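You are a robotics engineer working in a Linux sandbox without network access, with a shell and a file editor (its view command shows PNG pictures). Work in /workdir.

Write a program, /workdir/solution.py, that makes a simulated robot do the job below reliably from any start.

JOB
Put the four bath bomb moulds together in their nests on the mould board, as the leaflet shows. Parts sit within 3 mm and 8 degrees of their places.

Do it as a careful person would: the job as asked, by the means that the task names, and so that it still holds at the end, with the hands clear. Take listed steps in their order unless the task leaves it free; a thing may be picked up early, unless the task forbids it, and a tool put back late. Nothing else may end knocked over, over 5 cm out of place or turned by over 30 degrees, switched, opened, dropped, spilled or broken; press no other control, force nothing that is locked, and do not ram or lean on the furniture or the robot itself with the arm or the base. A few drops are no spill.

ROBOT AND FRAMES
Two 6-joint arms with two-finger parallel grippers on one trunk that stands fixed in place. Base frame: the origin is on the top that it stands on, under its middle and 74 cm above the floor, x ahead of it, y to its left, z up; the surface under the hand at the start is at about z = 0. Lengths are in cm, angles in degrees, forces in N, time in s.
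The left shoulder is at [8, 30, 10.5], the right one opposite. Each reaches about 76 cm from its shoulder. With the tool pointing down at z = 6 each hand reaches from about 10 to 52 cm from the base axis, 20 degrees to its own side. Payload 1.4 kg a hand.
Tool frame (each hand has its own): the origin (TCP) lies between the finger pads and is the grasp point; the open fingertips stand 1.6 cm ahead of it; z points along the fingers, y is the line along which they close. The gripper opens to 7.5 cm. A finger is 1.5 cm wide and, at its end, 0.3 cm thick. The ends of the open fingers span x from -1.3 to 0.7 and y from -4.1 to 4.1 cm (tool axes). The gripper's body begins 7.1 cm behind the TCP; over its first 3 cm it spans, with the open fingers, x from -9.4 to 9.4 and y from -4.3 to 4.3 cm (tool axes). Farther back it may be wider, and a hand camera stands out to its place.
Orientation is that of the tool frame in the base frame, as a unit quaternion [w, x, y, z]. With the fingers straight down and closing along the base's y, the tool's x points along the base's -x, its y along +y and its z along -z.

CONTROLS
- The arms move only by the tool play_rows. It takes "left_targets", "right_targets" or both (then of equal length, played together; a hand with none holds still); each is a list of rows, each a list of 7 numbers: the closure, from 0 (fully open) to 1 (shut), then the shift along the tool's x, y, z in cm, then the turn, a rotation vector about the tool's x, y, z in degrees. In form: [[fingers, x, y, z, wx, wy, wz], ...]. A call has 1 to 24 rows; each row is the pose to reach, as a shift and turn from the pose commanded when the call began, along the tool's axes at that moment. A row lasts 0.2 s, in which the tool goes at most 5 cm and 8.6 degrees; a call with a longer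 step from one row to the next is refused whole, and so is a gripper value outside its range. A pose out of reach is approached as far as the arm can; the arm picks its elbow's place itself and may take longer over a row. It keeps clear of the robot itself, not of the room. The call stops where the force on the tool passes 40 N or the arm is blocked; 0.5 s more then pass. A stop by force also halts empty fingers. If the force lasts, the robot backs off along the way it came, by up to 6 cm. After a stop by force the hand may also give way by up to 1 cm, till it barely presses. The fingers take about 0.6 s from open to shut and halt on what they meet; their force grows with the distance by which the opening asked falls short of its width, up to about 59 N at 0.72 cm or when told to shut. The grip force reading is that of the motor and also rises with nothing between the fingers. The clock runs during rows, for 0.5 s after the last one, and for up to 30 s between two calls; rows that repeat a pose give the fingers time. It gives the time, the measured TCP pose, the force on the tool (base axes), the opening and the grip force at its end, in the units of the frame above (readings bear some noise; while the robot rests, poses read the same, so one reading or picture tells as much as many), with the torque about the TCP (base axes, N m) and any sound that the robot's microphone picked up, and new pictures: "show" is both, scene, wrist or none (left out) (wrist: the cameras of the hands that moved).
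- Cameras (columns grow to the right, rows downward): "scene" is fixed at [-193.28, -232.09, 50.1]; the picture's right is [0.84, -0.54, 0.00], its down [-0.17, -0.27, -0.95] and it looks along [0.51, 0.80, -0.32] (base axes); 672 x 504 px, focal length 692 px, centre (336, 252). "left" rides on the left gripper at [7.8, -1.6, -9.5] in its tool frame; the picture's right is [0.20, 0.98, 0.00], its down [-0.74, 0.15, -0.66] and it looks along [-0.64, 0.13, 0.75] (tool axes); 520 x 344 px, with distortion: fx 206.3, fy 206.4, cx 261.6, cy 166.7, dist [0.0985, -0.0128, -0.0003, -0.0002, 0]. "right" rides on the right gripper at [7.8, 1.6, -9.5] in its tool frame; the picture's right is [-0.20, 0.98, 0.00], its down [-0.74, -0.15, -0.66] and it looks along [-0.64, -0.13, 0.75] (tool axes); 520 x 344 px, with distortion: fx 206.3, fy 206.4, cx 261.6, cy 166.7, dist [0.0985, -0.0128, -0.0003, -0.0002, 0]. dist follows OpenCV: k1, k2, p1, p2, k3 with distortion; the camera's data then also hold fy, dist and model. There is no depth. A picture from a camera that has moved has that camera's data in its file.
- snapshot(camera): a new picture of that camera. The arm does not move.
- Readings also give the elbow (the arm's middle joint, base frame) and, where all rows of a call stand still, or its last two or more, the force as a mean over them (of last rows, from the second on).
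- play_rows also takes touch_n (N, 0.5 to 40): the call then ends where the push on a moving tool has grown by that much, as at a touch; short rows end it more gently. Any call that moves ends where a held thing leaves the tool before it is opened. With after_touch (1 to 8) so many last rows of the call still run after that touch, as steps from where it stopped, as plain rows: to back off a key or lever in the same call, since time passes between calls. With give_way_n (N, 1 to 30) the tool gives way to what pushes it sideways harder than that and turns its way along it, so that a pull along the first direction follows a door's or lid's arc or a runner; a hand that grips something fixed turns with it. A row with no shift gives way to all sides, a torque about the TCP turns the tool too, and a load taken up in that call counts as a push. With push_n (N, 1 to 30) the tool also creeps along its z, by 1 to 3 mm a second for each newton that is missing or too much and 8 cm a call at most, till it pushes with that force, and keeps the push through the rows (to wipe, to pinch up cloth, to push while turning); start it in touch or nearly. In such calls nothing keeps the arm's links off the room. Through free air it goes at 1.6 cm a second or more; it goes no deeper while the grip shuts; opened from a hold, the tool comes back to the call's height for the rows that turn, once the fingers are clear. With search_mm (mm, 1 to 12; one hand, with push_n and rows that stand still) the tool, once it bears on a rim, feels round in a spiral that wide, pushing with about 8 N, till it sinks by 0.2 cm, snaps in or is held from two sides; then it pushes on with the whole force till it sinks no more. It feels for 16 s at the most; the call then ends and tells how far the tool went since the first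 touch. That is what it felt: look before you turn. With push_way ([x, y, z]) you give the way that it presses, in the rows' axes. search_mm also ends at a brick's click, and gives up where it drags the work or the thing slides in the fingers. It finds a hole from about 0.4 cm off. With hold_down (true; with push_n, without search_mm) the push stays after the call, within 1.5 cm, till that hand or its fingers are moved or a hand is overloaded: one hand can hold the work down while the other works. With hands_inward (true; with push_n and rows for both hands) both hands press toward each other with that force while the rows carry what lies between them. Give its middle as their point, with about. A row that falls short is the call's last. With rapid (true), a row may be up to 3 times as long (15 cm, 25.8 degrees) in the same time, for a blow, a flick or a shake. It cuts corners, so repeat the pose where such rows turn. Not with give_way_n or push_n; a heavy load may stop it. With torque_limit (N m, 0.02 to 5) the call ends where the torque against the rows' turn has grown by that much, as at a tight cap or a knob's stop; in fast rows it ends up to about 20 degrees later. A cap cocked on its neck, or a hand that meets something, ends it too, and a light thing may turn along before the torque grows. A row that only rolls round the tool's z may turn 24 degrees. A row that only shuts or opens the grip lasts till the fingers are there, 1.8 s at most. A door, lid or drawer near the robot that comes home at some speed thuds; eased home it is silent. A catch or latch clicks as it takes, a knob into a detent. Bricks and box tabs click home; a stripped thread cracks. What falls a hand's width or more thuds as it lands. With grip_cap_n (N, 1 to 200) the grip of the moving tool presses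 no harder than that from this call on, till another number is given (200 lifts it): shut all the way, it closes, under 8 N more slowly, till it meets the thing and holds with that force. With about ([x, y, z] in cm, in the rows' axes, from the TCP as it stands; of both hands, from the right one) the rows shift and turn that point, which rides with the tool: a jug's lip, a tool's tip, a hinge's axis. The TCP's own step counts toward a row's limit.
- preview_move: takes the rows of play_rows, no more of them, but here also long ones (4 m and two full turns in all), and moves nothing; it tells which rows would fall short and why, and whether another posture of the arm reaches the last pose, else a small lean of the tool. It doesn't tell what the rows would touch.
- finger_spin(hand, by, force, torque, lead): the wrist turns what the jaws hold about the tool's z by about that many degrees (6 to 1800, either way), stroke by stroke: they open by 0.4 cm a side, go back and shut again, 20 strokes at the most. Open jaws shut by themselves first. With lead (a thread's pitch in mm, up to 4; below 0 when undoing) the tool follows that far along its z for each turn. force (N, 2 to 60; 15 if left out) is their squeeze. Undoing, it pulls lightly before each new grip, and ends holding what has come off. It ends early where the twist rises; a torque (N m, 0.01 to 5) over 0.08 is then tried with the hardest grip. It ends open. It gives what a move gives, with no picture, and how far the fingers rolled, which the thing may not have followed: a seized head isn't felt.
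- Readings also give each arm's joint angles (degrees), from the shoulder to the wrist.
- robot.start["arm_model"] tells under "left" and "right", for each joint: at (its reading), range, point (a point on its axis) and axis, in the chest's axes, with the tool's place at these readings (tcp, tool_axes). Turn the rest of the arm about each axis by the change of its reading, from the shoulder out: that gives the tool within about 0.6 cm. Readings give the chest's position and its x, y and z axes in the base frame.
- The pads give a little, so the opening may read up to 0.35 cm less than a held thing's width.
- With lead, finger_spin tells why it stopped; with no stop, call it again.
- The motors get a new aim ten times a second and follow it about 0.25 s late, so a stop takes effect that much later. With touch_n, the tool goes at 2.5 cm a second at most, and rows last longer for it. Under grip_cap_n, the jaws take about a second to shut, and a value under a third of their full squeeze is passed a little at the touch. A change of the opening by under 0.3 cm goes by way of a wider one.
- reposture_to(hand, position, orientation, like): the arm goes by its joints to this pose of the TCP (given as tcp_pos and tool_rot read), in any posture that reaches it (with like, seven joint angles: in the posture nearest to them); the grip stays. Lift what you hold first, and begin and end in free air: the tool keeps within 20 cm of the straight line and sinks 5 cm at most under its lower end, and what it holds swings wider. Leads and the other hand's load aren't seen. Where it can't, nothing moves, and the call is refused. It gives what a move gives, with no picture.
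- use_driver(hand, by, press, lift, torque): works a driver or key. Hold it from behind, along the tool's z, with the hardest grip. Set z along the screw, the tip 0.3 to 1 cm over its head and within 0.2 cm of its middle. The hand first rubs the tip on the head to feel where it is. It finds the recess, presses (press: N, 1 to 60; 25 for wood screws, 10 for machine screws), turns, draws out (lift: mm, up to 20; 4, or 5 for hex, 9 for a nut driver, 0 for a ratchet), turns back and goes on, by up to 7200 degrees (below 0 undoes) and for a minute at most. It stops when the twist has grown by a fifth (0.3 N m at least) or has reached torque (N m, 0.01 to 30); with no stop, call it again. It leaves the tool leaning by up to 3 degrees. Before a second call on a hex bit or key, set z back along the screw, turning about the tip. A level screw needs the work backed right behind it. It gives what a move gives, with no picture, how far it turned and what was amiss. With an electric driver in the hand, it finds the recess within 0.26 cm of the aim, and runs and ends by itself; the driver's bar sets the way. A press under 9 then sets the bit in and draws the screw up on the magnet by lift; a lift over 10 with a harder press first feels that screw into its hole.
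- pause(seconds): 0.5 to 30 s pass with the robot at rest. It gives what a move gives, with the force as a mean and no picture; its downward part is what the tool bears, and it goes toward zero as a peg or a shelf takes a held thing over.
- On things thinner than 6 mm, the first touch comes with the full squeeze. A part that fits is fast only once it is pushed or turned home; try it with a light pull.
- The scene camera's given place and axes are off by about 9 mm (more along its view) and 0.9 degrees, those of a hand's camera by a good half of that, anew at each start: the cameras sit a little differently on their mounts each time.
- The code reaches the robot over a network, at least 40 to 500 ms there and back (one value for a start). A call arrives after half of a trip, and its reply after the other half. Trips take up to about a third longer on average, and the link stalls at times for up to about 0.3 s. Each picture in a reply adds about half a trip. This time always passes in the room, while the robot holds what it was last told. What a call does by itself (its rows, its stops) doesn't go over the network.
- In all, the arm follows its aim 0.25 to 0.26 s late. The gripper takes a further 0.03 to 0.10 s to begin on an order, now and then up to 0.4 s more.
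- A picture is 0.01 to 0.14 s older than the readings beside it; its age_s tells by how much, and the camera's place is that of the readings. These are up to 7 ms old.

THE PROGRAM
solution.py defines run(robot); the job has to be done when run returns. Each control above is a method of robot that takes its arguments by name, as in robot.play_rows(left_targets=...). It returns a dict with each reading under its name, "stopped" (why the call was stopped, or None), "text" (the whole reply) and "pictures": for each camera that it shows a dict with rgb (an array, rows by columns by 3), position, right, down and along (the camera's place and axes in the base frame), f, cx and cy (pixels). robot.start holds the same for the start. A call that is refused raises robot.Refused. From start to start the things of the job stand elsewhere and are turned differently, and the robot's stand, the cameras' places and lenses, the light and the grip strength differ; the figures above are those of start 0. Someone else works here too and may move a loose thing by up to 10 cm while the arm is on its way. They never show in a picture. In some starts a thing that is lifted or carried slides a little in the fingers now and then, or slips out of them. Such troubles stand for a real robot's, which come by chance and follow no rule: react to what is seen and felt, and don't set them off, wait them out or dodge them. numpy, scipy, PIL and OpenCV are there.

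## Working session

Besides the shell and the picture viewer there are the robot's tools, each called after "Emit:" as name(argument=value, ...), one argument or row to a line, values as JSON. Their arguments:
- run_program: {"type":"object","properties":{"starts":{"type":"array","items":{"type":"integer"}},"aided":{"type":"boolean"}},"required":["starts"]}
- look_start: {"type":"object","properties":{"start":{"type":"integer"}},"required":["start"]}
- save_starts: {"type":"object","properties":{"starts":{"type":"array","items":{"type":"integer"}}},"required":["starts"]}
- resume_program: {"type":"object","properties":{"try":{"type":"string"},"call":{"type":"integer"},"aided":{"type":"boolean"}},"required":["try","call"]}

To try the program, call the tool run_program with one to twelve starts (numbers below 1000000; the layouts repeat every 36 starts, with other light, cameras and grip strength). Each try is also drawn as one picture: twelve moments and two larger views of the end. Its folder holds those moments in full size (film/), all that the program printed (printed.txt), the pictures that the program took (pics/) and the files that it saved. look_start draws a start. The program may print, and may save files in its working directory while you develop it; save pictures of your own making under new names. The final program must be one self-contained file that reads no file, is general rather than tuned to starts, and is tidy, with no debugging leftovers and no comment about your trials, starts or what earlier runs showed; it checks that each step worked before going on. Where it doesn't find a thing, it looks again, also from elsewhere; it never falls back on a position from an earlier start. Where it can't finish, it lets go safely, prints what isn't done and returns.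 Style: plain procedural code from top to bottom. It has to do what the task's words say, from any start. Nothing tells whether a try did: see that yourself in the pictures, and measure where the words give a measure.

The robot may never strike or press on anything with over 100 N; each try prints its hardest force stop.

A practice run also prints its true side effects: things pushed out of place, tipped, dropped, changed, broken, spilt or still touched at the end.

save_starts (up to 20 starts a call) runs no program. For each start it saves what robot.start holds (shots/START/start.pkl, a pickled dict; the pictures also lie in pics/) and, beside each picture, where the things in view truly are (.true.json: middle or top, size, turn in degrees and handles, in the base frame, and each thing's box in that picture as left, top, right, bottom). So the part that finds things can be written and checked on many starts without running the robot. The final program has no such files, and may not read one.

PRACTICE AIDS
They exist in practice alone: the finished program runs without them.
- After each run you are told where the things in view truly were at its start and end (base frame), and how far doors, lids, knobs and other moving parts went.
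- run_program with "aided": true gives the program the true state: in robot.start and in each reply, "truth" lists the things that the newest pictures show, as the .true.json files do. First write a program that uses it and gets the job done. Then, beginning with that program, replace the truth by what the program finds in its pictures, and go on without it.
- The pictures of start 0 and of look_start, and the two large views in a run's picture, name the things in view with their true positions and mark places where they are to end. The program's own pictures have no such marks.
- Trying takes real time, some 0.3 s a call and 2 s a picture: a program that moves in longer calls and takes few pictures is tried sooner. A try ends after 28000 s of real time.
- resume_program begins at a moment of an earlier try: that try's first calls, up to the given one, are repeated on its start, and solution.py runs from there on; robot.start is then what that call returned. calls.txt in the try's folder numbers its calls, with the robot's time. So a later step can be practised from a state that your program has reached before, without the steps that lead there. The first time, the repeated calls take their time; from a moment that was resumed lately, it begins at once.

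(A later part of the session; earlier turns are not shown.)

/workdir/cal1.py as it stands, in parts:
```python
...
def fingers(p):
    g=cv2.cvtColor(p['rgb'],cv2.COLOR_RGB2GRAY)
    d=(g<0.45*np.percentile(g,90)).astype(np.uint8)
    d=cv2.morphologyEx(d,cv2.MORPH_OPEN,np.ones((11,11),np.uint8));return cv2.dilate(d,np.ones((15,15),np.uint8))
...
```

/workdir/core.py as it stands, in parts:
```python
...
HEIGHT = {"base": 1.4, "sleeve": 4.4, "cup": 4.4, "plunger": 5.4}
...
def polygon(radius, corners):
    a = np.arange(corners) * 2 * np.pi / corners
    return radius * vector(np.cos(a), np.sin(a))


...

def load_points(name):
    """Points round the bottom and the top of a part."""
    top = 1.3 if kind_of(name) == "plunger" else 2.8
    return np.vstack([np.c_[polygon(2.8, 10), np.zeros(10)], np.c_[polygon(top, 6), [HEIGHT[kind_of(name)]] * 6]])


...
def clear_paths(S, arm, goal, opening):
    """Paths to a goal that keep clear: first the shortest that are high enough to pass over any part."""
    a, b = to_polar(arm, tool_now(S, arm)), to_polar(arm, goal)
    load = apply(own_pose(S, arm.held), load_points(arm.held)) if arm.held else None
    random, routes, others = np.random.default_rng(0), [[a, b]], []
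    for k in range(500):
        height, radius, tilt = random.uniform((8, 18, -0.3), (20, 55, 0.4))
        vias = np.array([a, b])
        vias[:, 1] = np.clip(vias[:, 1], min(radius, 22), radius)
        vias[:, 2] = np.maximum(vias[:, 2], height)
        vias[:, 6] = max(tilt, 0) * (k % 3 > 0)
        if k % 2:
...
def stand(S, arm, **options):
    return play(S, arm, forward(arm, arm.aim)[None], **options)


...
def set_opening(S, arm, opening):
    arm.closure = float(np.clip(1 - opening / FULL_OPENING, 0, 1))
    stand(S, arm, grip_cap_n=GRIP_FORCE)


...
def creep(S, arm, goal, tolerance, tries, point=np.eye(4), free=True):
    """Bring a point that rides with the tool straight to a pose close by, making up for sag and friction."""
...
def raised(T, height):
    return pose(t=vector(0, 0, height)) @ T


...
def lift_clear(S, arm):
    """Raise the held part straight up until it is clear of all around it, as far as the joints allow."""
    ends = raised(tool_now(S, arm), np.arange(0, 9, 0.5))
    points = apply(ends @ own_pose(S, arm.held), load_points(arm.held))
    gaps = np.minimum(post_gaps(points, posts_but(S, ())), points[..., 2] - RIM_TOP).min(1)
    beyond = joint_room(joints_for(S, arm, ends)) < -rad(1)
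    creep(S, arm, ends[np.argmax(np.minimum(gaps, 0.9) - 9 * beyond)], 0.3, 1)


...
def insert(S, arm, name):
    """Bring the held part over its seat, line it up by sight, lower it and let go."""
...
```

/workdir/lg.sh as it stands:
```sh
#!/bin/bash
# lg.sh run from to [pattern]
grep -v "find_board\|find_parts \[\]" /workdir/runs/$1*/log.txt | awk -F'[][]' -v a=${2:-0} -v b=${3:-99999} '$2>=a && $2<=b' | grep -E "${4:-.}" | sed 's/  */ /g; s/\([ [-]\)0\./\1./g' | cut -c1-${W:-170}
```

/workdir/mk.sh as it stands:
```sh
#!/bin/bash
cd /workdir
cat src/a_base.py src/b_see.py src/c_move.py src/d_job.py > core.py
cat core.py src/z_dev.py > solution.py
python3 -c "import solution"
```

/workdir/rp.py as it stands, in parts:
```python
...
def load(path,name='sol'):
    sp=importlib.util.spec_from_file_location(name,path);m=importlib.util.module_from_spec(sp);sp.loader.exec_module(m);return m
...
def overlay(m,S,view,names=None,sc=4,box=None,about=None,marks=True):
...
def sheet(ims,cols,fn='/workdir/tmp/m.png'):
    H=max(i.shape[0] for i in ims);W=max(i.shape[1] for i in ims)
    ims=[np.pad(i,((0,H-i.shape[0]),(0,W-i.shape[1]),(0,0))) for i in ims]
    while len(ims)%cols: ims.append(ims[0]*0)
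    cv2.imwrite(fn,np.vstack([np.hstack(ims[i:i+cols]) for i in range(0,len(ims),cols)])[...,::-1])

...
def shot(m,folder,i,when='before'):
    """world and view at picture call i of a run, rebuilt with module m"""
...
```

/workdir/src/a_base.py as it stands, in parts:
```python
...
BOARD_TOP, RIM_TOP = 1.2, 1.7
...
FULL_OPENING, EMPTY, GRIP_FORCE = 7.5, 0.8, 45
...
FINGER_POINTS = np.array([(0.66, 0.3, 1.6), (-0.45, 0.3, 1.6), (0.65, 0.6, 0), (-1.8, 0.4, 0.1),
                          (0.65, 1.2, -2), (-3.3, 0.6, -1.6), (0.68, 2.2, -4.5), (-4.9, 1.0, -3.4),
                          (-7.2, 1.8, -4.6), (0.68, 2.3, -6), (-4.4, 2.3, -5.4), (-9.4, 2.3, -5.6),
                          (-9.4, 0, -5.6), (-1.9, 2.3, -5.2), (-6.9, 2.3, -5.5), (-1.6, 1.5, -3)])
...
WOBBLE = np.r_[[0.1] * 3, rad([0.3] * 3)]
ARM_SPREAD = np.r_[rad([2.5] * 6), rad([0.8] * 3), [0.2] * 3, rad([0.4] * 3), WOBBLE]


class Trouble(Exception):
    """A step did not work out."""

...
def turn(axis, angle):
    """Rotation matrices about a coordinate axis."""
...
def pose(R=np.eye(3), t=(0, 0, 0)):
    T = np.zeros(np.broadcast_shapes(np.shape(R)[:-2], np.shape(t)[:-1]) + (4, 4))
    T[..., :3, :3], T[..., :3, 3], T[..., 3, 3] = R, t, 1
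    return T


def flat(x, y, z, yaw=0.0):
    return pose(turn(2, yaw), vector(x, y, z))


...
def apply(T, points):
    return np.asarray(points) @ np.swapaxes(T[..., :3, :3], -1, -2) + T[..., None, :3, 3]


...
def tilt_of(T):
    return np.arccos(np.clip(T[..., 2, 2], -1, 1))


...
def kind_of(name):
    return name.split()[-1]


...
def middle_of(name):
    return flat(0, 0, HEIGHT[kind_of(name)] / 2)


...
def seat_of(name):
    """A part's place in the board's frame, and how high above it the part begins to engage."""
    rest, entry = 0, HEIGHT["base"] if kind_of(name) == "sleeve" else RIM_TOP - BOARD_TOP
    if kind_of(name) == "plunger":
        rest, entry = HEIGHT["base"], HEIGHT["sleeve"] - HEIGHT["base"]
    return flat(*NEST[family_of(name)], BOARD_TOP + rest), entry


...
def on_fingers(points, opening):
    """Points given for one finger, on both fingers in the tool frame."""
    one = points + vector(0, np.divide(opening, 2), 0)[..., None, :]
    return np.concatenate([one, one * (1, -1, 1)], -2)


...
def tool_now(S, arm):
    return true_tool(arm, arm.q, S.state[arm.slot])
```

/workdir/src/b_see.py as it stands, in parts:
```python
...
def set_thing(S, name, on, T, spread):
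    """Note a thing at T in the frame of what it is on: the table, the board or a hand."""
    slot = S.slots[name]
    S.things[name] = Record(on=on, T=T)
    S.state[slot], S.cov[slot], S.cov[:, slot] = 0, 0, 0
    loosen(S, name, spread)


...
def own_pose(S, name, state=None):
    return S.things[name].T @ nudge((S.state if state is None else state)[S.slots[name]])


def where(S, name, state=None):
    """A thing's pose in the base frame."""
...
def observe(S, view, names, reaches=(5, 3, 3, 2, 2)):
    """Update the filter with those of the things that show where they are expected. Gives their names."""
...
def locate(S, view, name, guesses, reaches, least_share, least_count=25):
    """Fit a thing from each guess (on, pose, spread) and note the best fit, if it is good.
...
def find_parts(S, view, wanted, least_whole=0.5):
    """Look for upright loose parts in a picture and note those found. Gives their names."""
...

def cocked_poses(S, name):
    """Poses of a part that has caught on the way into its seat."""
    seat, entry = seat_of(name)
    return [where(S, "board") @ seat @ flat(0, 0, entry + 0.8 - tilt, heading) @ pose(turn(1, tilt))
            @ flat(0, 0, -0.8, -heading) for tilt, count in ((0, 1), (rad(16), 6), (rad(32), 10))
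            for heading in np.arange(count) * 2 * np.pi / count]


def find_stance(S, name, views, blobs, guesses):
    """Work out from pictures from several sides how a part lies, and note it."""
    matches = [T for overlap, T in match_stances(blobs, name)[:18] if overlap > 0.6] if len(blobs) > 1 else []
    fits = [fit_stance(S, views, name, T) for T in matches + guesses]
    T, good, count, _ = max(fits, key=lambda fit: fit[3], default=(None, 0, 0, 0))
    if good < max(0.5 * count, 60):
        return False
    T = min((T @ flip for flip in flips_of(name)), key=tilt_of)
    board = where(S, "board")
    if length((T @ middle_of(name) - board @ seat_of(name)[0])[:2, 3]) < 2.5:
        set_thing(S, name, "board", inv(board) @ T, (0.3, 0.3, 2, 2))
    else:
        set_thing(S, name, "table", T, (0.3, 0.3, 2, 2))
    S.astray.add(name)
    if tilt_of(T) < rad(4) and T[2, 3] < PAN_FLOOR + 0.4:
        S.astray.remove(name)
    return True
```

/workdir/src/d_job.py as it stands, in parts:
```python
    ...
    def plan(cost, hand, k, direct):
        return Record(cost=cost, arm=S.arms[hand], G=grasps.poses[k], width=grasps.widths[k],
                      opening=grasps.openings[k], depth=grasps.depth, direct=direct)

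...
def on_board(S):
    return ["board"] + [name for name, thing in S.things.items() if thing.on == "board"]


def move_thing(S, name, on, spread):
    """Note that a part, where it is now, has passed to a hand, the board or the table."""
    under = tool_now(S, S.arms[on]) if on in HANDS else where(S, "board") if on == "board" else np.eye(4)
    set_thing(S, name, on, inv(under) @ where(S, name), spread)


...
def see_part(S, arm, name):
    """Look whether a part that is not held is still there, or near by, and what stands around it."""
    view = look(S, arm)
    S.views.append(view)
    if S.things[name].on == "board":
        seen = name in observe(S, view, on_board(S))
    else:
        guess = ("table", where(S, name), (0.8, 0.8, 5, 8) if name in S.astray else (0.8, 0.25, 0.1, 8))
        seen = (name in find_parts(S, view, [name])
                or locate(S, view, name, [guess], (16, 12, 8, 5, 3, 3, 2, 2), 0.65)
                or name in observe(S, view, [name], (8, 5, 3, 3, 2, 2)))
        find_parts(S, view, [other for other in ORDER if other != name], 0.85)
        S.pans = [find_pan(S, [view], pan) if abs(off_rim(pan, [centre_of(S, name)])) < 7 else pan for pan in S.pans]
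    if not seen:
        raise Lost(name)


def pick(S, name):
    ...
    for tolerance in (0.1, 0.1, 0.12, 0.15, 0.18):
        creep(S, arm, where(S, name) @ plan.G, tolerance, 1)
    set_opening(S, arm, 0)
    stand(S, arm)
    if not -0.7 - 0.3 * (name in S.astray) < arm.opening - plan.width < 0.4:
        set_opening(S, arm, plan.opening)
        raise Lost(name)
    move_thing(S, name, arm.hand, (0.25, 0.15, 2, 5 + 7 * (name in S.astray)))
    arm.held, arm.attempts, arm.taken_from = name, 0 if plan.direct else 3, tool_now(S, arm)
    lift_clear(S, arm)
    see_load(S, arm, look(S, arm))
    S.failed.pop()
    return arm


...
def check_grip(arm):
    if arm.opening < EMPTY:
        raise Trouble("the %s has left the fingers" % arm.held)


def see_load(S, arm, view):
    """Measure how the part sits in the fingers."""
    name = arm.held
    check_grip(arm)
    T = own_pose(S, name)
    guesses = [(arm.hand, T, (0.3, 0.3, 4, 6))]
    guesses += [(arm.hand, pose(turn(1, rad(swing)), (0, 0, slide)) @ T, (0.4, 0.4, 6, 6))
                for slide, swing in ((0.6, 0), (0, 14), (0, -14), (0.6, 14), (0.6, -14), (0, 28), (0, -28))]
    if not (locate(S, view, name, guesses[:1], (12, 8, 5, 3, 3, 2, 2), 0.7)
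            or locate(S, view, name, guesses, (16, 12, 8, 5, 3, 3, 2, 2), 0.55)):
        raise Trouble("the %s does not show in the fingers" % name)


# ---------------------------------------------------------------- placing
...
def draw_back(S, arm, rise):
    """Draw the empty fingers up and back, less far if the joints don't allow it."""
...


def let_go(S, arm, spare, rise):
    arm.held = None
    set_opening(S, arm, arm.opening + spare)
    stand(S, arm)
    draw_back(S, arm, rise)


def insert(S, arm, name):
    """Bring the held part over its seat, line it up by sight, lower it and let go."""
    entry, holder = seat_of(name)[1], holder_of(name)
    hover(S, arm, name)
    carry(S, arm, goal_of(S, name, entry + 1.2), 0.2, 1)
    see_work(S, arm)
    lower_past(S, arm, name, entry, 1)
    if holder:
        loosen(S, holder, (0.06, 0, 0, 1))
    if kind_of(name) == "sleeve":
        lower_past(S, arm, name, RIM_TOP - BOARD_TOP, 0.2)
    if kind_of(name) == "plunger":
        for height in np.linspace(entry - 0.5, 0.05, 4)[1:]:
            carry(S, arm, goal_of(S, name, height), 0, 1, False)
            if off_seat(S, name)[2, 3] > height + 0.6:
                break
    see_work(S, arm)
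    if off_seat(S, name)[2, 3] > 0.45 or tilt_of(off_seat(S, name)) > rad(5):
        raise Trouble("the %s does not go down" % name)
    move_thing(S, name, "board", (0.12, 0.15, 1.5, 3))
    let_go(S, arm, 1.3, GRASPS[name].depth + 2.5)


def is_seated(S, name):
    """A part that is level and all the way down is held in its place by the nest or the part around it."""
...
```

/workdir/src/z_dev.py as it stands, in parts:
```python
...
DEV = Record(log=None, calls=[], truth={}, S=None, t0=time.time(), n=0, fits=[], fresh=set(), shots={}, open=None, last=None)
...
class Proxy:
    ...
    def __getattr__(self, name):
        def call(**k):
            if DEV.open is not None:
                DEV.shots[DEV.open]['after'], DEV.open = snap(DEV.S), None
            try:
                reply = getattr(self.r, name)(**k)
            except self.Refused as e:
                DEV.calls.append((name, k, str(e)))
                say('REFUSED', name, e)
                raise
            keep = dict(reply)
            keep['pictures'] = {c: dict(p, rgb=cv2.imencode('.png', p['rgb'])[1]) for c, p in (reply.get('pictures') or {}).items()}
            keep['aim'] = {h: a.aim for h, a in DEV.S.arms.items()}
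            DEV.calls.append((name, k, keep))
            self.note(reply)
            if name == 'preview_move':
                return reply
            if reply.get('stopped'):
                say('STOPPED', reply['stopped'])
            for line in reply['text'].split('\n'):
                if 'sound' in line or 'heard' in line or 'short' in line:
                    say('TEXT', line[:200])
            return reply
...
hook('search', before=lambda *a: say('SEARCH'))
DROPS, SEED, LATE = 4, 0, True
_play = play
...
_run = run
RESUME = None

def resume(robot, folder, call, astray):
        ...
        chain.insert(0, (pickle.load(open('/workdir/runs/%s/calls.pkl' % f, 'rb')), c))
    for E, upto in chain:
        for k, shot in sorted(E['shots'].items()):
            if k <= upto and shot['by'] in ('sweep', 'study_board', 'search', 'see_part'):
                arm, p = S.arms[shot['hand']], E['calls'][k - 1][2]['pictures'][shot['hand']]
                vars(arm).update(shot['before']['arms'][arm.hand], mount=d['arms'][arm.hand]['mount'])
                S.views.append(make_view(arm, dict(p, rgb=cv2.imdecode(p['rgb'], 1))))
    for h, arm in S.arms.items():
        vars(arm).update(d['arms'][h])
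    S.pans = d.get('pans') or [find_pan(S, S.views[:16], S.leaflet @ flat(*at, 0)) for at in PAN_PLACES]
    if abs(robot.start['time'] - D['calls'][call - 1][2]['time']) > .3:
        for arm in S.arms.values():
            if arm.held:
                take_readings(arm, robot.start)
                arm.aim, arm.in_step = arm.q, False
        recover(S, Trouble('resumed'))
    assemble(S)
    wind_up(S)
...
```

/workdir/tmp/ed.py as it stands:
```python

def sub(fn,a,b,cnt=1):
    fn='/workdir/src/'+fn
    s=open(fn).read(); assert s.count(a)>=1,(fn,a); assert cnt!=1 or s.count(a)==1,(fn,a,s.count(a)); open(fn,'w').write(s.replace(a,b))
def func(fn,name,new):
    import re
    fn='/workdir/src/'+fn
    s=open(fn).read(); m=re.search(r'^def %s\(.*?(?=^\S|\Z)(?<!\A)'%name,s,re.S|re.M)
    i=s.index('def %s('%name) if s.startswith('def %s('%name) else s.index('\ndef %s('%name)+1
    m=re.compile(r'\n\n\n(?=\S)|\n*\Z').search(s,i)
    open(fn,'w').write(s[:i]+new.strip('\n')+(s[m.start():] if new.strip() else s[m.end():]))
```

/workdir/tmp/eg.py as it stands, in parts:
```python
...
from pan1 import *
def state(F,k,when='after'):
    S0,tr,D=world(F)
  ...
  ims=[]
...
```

```bash
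cd /workdir/tmp; cp -r ../src src_v26; cat > p61.py <<'EOF'
from ed import *
func('d_job.py','let_go','''
def let_go(S, arm, spare, rise):
    """Open the fingers and draw back. Where they jam in something as they open, grip again and try higher up."""
    wide = min(arm.opening + spare, FULL_OPENING)
    for attempt in range(4):
        if attempt:
            set_opening(S, arm, 0)
            creep(S, arm, raised(tool_now(S, arm), 0.4), 0.1, 2)
        set_opening(S, arm, wide)
        stand(S, arm)
        if arm.opening > wide - 0.35:
            break
    arm.held = None
    draw_back(S, arm, rise)
''')
sub('d_job.py','''    move_thing(S, name, "board", (0.12, 0.15, 1.5, 3))
    let_go(''','''    move_thing(S, name, "board", (0.12, 0.15, 1.5, 3))
    below_rim = RIM_TOP - apply(tool_now(S, arm), on_fingers(FINGER_POINTS[:2], arm.opening))[:, 2].min()
    if below_rim > 0.15:
        creep(S, arm, raised(tool_now(S, arm), below_rim - 0.05), 0.06, 2)
    let_go(''')
func('d_job.py','see_load','''
def see_load(S, arm, view):
    """Measure how the part sits in the fingers. If it does not show, reckon with it hanging from their tips."""
    name = arm.held
    check_grip(arm)
    guesses = [(arm.hand, own_pose(S, name), (0.3, 0.3, 4, 6))]
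    guesses += [(arm.hand, pose(t=(0, 0, slide + 1)) @ pose(turn(1, rad(swing))) @ pose(t=(0, 0, -1)) @ arm.load,
                 (0.4, 0.4, 6, 6)) for slide, swing in product((0, 0.7, 1.5, 2.3), (0, 14, -14, 28, -28, 42, -42))]
    if not (locate(S, view, name, guesses[:1], (12, 8, 5, 3, 3, 2, 2), 0.7)
            or locate(S, view, name, guesses, (16, 12, 8, 5, 3, 3, 2, 2), 0.55)):
        set_thing(S, name, arm.hand, raised(arm.load, 4.6 - (arm.load @ middle_of(name))[2, 3]), (0.5, 0.5, 8, 8))
        raise Trouble("the %s does not show in the fingers" % name)
''')
sub('d_job.py','''    arm.held, arm.attempts, arm.taken_from = name, 0 if plan.direct else 3, tool_now(S, arm)
''','''    arm.held, arm.load, arm.taken_from = name, own_pose(S, name), tool_now(S, arm)
    arm.attempts = 0 if plan.direct else 3
''')
func('b_see.py','cocked_poses','''
def cocked_poses(S, name):
    """Poses of a part that has caught on the way into its seat. A plunger may even lie across the mouth."""
    seat, entry = seat_of(name)
    tilts = [(0, 1), (16, 6), (32, 10)] + [(50, 12), (70, 12)] * (kind_of(name) == "plunger")
    return [where(S, "board") @ seat @ flat(0, 0, entry + max(0.8 - rad(tilt), 0.05), heading)
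            @ pose(turn(1, rad(tilt))) @ flat(0, 0, -0.8, -heading) for tilt, count in tilts
            for heading in np.arange(count) * 2 * np.pi / count]
''')
sub('b_see.py','if good < max(0.5 * count, 60):','if good < max(0.45 * count, 60):')
sub('d_job.py','''        seen = name in observe(S, view, on_board(S))
    else:
        guess = ("table", where(S, name), (0.8, 0.8, 5, 8) if name in S.astray else (0.8, 0.25, 0.1, 8))
        seen = (name in find_parts(S, view, [name])
                or locate(S, view, name, [guess], (16, 12, 8, 5, 3, 3, 2, 2), 0.65)
''','''        seen = (name in observe(S, view, on_board(S)) or name in S.astray
                and locate(S, view, name, [("board", own_pose(S, name), (0.8, 0.8, 5, 8))], WIDE_REACHES, 0.55))
    else:
        guess = ("table", where(S, name), (0.8, 0.8, 5, 8) if name in S.astray else (0.8, 0.25, 0.1, 8))
        seen = (name in find_parts(S, view, [name]) or locate(S, view, name, [guess], WIDE_REACHES, 0.65)
''')
sub('d_job.py','guesses, (16, 12, 8, 5, 3, 3, 2, 2), 0.55)','guesses, WIDE_REACHES, 0.55)')
sub('a_base.py','''ARM_SPREAD = np.r_[rad([2.5] * 6), rad([0.8] * 3), [0.2] * 3, rad([0.4] * 3), WOBBLE]
''','''ARM_SPREAD = np.r_[rad([2.5] * 6), rad([0.8] * 3), [0.2] * 3, rad([0.4] * 3), WOBBLE]

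# How many pixels away edges are sought, round by round, for a thing whose pose is only roughly known.
WIDE_REACHES = (16, 12, 8, 5, 3, 3, 2, 2)
''')
EOF
python3 p61.py; cd ..; ./mk.sh; cd tmp;  export OMP_NUM_THREADS=1 OPENBLAS_NUM_THREADS=1; cat > ld.py <<'EOF'
from eg import *
import time
F='/workdir/runs/026_start70'; n='heart sleeve'; ims=[]
for k in (230,233,236):
    S,v=rp.shot(m,F,k); arm=v.arm; arm.load=m.own_pose(S,n); t0=time.time()
    try: m.see_load(S,arm,v); r='ok'
    except m.Trouble as e: r=e
    T=m.where(S,n); print(k,r,(T@m.middle_of(n))[:3,3],np.degrees(m.tilt_of(T)),v.truth.get('heart mould sleeve',{}).get('centre'),time.time()-t0)
    ims.append(rp.overlay(m,S,v,[n],2,330,n))
rp.sheet(ims,3)
EOF
rm -f m.png; python3 ld.py
```

```text
230 the heart sleeve does not show in the fingers [ 37.2  -35.85   5.64] 0.23964557109084245 [36.2, -34.3, 7.1] 1.049346685409546
233 the heart sleeve does not show in the fingers [ 37.16 -35.79   5.63] 0.2288729151126563 [36.2, -34.2, 7.1] 1.0400025844573975
236 ok [ 14.76 -57.97   7.8 ] 30.714724422317715 [15.2, -58.2, 7.6] 1.0334138870239258
```

```bash
cd /workdir/tmp; cat > p62.py <<'EOF'
from ed import *
func('d_job.py','see_load','''
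def see_load(S, arm, view):
    """Measure how the part sits in the fingers. If it does not show, it may hang lower and has to be put down."""
    name = arm.held
    check_grip(arm)
    T = own_pose(S, name)
    guesses = [(arm.hand, T, (0.3, 0.3, 4, 6))]
    guesses += [(arm.hand, pose(turn(1, rad(swing)), (0, 0, slide + 1)) @ raised(T, -1), (0.4, 0.4, 6, 6))
                for slide, swing in product((0, 0.7, 1.5, 2.3), (0, 14, -14, 28, -28, 42, -42))]
    if not (locate(S, view, name, guesses[:1], (12, 8, 5, 3, 3, 2, 2), 0.7)
            or locate(S, view, name, guesses, WIDE_REACHES, 0.55)):
        arm.droop, arm.attempts = 3.5, max(arm.attempts, 3)
        raise Trouble("the %s does not show in the fingers" % name)
    arm.droop = 0
''')
sub('d_job.py','''    arm.held, arm.load, arm.taken_from = name, own_pose(S, name), tool_now(S, arm)
    arm.attempts = 0 if plan.direct else 3
''','''    arm.held, arm.droop, arm.attempts, arm.taken_from = name, 0, 0 if plan.direct else 3, tool_now(S, arm)
''')
func('c_move.py','load_points','''
def load_points(S, arm):
    """Points round the bottom and the top of the held part, and as far down as it may droop, in the tool frame."""
    kind = kind_of(arm.held)
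    rings = [np.c_[polygon(2.8, 10), np.zeros(10)],
             np.c_[polygon(1.3 if kind == "plunger" else 2.8, 6), np.full(6, HEIGHT[kind])]]
    points = apply(own_pose(S, arm.held), np.vstack(rings))
    return np.vstack([points, points + (0, 0, arm.droop)])
''')
sub('c_move.py','load = apply(own_pose(S, arm.held), load_points(arm.held)) if arm.held else None','load = load_points(S, arm) if arm.held else None')
sub('d_job.py','points = apply(ends @ own_pose(S, arm.held), load_points(arm.held))','points = apply(ends, load_points(S, arm))')
EOF
python3 p62.py; cd ..; ./mk.sh; grep -n "load_points\|droop" core.py
```

```text
1150:def load_points(S, arm):
1151:    """Points round the bottom and the top of the held part, and as far down as it may droop, in the tool frame."""
1156:    return np.vstack([points, points + (0, 0, arm.droop)])
1254:    load = load_points(S, arm) if arm.held else None
1896:    arm.held, arm.droop, arm.attempts, arm.taken_from = name, 0, 0 if plan.direct else 3, tool_now(S, arm)
1906:    points = apply(ends, load_points(S, arm))
1927:        arm.droop, arm.attempts = 3.5, max(arm.attempts, 3)
1929:    arm.droop = 0
```

```bash
cd /workdir/tmp; cat > p63.py <<'EOF'
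from ed import *
sub('z_dev.py',"""            if DEV.open is not None:
""","""            if LIMIT and len(DEV.calls) >= LIMIT:
                raise ValueError('limit')
            if DEV.open is not None:
""")
sub('z_dev.py',"DROPS, SEED, LATE = 4, 0, True","DROPS, SEED, LATE, LIMIT = 0, 0, True, 26")
sub('z_dev.py',"RESUME = None","RESUME = ('026_start73', 111, [])")
sub('z_dev.py',"        vars(arm).update(d['arms'][h])\n","        vars(arm).update({'droop': 0, **d['arms'][h]})\n")
EOF
python3 p63.py; cd ..; ./mk.sh; sed -i 's/if below_rim > 0.15:/if below_rim > 9:/' solution.py; grep -n "below_rim" solution.py
```

```text
2063:    below_rim = RIM_TOP - apply(tool_now(S, arm), on_fingers(FINGER_POINTS[:2], arm.opening))[:, 2].min()
2064:    if below_rim > 9:
2065:        creep(S, arm, raised(tool_now(S, arm), below_rim - 0.05), 0.06, 2)
```

Emit:
resume_program(
  try="026_start73",
  call=111,
  aided=true,
)

```text
start 73: the program ran to its end; ended at 306 s after 26 calls; force stops 0; side effects: m star sleeve is still touched; picture: runs/027_start73/film.png
truly, at the start (base frame, cm): mould board middle [27.6, -28.4, 0.9], turned -92.0 degrees; heart mould base middle [53.6, -4.0, 0.7], turned 120.0 degrees; heart mould sleeve middle [14.9, -50.7, 2.2], turned 13.0 degrees; heart mould plunger middle [49.1, -58.3, 2.7], turned -25.0 degrees; star mould base middle [25.0, -68.2, 0.7], turned 145.0 degrees; star mould sleeve middle [29.5, 10.3, 2.2], turned -150.0 degrees; star mould plunger middle [9.5, -2.0, 2.7], turned 109.0 degrees; round mould cup middle [29.6, -11.7, 2.6], turned -123.0 degrees; round mould plunger middle [31.5, -44.7, 3.1], turned -136.0 degrees; hexagon mould cup middle [29.3, -53.0, 2.6], turned 150.0 degrees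; hexagon mould plunger middle [39.0, -6.1, 3.1], turned -89.0 degrees; blue hose plug middle [37.2, 29.5, 4.5], turned -90.0 degrees; red hose plug middle [37.2, 34.0, 4.5], turned -90.0 degrees; blue air hose middle [27.6, 25.5, 1.5]; blue hose plug middle [37.2, 21.5, 4.5], turned -90.0 degrees; yellow hose plug middle [37.2, 38.5, 4.5], turned -90.0 degrees
truly, at the end (base frame, cm): mould board middle [27.6, -28.4, 0.9], turned -92.0 degrees; heart mould base middle [32.0, -24.2, 1.9], turned -93.0 degrees; heart mould sleeve middle [14.9, -50.7, 2.2], turned 13.0 degrees; star mould base middle [31.4, -33.1, 1.9], turned -165.0 degrees; star mould sleeve middle [29.4, 10.4, 2.2], turned -150.0 degrees; star mould plunger middle [9.5, -2.0, 2.7], turned 109.0 degrees; round mould cup middle [29.6, -11.7, 2.6], turned -123.0 degrees; round mould plunger middle [31.5, -44.7, 3.1], turned -136.0 degrees; hexagon mould cup middle [29.3, -53.0, 2.6], turned 150.0 degrees; red hose plug middle [37.2, 16.0, 4.5], turned -90.0 degrees; blue hose plug middle [37.2, 21.5, 4.5], turned -90.0 degrees; blue air hose middle [27.6, 25.5, 1.5]; sleeve pan middle [32.4, -5.5, 0.6], turned -90.0 degrees; red air hose middle [24.1, 25.0, 1.1]; yellow air hose middle [26.4, 42.5, 1.4]; blue hose plug middle [37.2, 29.5, 4.5], turned -90.0 degrees
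^^^^
  File "solution.py", line 1399, in creep
    play(S, arm, forward(arm, path))
    ~~~~^^^^^^^^^^^^^^^^^^^^^^^^^^^^
  File "solution.py", line 2409, in play
    return _play(S, arm, poses, **options)
  File "solution.py", line 1297, in play
    reply = S.robot.play_rows(**rows_for(arm, poses), **options)
  File "solution.py", line 2277, in call
    raise ValueError('limit')
ValueError: limit


done 2 calls 26 real 69 cpu 5
```

```bash
cd /workdir; export OMP_NUM_THREADS=1 OPENBLAS_NUM_THREADS=1; cat > tmp/cl.py <<'EOF'
import sys; sys.path.insert(0,'/workdir')
import pickle,numpy as np,glob
F=glob.glob('/workdir/runs/'+sys.argv[1]+'*')[0]; D=pickle.load(open(F+'/calls.pkl','rb'))
for i in range(int(sys.argv[2])-1,min(int(sys.argv[3]),len(D['calls']))):
    n,k,r=D['calls'][i]
    if n!='play_rows' or isinstance(r,str): print(i+1,n); continue
    h='left' if 'left_targets' in k else 'right'
    print(i+1,h[0],len(k[h+'_targets']),'want %.2f'%(7.5*(1-k[h+'_targets'][0][0])),r[h+'_tcp_pos'],r[h+'_grip_width'],r[h+'_contact_force'],k.get('show',''),[(t['centre'],t['yaw'],t.get('tilt')) for t in r.get('truth') or [] if t['name'] in sys.argv[4:]])
EOF
python3 tmp/cl.py 027_start73 1 20 'heart mould base' 'mould board'; W=150 ./lg.sh 027_start73 0 20
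```

```text
1 r 4 want 0.00 [32.15, -24.75, 7.51] 4.06 [0.4, -0.4, -0.7]  [([27.6, -28.4, 0.9], -92.0, 0), ([31.9, -24.4, 6.2], -93.0, 0)]
2 r 1 want 0.00 [32.16, -24.74, 7.5] 4.06 [-0.1, 0.2, -0.7] wrist [([27.6, -28.4, 0.9], -92.0, 0), ([31.9, -24.4, 6.2], -93.0, 0)]
3 r 6 want 0.00 [32.24, -24.61, 4.83] 4.06 [1.1, -0.4, 0.1]  [([27.6, -28.4, 0.9], -92.0, 0), ([32.0, -24.2, 3.5], -93.0, 1)]
4 r 1 want 0.00 [32.23, -24.62, 4.82] 4.06 [-0.5, -0.5, 0.0] wrist [([27.6, -28.4, 0.9], -92.0, 0), ([32.0, -24.2, 3.5], -93.0, 1)]
5 r 4 want 0.00 [32.23, -24.71, 3.94] 4.06 [-0.1, 0.8, -0.9]  [([27.6, -28.4, 0.9], -92.0, 0), ([32.0, -24.4, 2.7], -93.0, 0)]
6 r 2 want 0.00 [32.24, -24.58, 3.91] 4.06 [-0.6, 0.1, -0.5]  [([27.6, -28.4, 0.9], -92.0, 0), ([32.0, -24.2, 2.6], -93.0, 0)]
7 r 1 want 0.00 [32.24, -24.58, 3.91] 4.06 [1.2, 0.3, -0.4] wrist [([27.6, -28.4, 0.9], -92.0, 0), ([32.0, -24.2, 2.6], -93.0, 0)]
8 r 4 want 0.00 [32.25, -24.61, 3.19] 4.06 [-0.4, -0.2, 2.8]  [([27.6, -28.4, 0.9], -92.0, 0), ([32.1, -24.3, 1.9], -93.0, 0)]
9 r 1 want 0.00 [32.25, -24.61, 3.19] 4.06 [0.1, -0.4, 2.7] wrist [([27.6, -28.4, 0.9], -92.0, 0), ([32.1, -24.3, 1.9], -93.0, 0)]
10 r 1 want 5.36 [32.22, -24.59, 3.22] 4.51 [-0.8, -0.3, 3.9]  [([27.6, -28.4, 0.9], -92.0, 0), ([32.1, -24.3, 1.9], -93.0, 0)]
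11 r 1 want 5.36 [32.22, -24.59, 3.22] 4.51 [-1.0, -0.2, 3.1]  [([27.6, -28.4, 0.9], -92.0, 0), ([32.1, -24.3, 1.9], -93.0, 0)]
12 r 1 want 0.00 [32.25, -24.56, 3.19] 4.09 [-0.7, -0.3, 2.6]  [([27.6, -28.4, 0.9], -92.0, 0), ([32.1, -24.2, 1.9], -93.0, 1)]
13 r 2 want 0.00 [32.21, -24.65, 3.56] 4.06 [0.3, 0.5, -0.7]  [([27.6, -28.4, 0.9], -92.0, 0), ([32.0, -24.2, 2.3], -93.0, 1)]
14 r 1 want 5.36 [32.41, -24.74, 3.68] 5.35 [0.6, 0.0, -1.2]  [([27.6, -28.4, 0.9], -92.0, 0), ([32.0, -24.2, 1.9], -93.0, 0)]
15 r 1 want 5.36 [32.41, -24.74, 3.68] 5.35 [0.5, 0.0, -0.8]  [([27.6, -28.4, 0.9], -92.0, 0), ([32.0, -24.2, 1.9], -93.0, 0)]
16 r 7 want 5.36 [32.1, -25.04, 7.1] 5.35 [-0.1, -0.4, -0.8]  [([27.6, -28.4, 0.9], -92.0, 0), ([32.0, -24.2, 1.9], -93.0, 0)]
17 r 1 want 5.36 [32.11, -25.04, 7.11] 5.35 [0.0, -0.5, -0.1] wrist [([27.6, -28.4, 0.9], -92.0, 0), ([32.0, -24.2, 1.9], -93.0, 0)]
18 r 17 want 5.36 [27.53, 9.16, 9.15] 5.35 [-0.7, -1.3, 0.5]  [([27.6, -28.4, 0.9], -92.0, 0), ([32.0, -24.2, 1.9], -93.0, 0)]
19 r 1 want 7.50 [27.62, 9.34, 9.29] 7.46 [-0.2, -0.1, 0.2]  [([27.6, -28.4, 0.9], -92.0, 0), ([32.0, -24.2, 1.9], -93.0, 0)]
20 r 1 want 7.50 [27.62, 9.34, 9.29] 7.46 [0.8, 0.1, 0.5] wrist [([27.6, -28.4, 0.9], -92.0, 0), ([32.0, -24.2, 1.9], -93.0, 0)]
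[2] obs err [-.05 -.02 .08 1.03] rel [ .11 -.08 4.38 .25 .03] s1 board 203/97 stab 63/96 heab 51/84
[3] carry h 1.72 miss [-.01 .03 .02] F [1.1, -.4, .1] 
[4] obs err [ .04 -.05 .12 1.19] rel [ . -.03 1.72 .4 .19] s1 board 183/96 stab 65/95 heab 52/96
[6] carry h .80 miss [. .04 . ] F [-.6, .1, -.5] 
[7] obs err [ .03 -.03 .08 .9 ] rel [-.01 -.01 .78 .27 -.1 ] s1 board 170/95 stab 64/85 heab 52/98
[8] carry h .06 miss [ . -.03 .11] F [-.4, -.2, 2.8] push
[9] obs err [-. -.1 .08 .82] rel [ .05 .03 .08 .27 -.18] s1 board 161/98 stab 64/95 heab 52/94
[17] obs err [-.03 .04 -.01 .03] rel [ .08 -.35 -.01 .2 -.97] s2 board 181/97 heab 72/93 stab 65/95
[17] SEATED heart base rel [-.04 .03 .07 .18 -.42]
[19] PLAN star sleeve right cost .62 slack 0 polar [ 60.46 45.73 4. -12.62 27.97 .06] theta 28 direct True
[20] find_parts [('stas', array([29.03, 10.35, .13]), 'err [-.43 -.02 .13 -.21]')] s2 stas 121/91 | s6 stas 119/90
```

```bash
cd /workdir/tmp; cat > p64.py <<'EOF'
from ed import *
sub('z_dev.py',"DROPS, SEED, LATE, LIMIT = 0, 0, True, 26","DROPS, SEED, LATE, LIMIT = 2, 0, True, 800")
sub('z_dev.py',"RESUME = ('026_start73', 111, [])","RESUME = None")
EOF
python3 p64.py; cd ..; ./mk.sh; grep -n "below_rim >" solution.py
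```

```text
2064:    if below_rim > 0.15:
```

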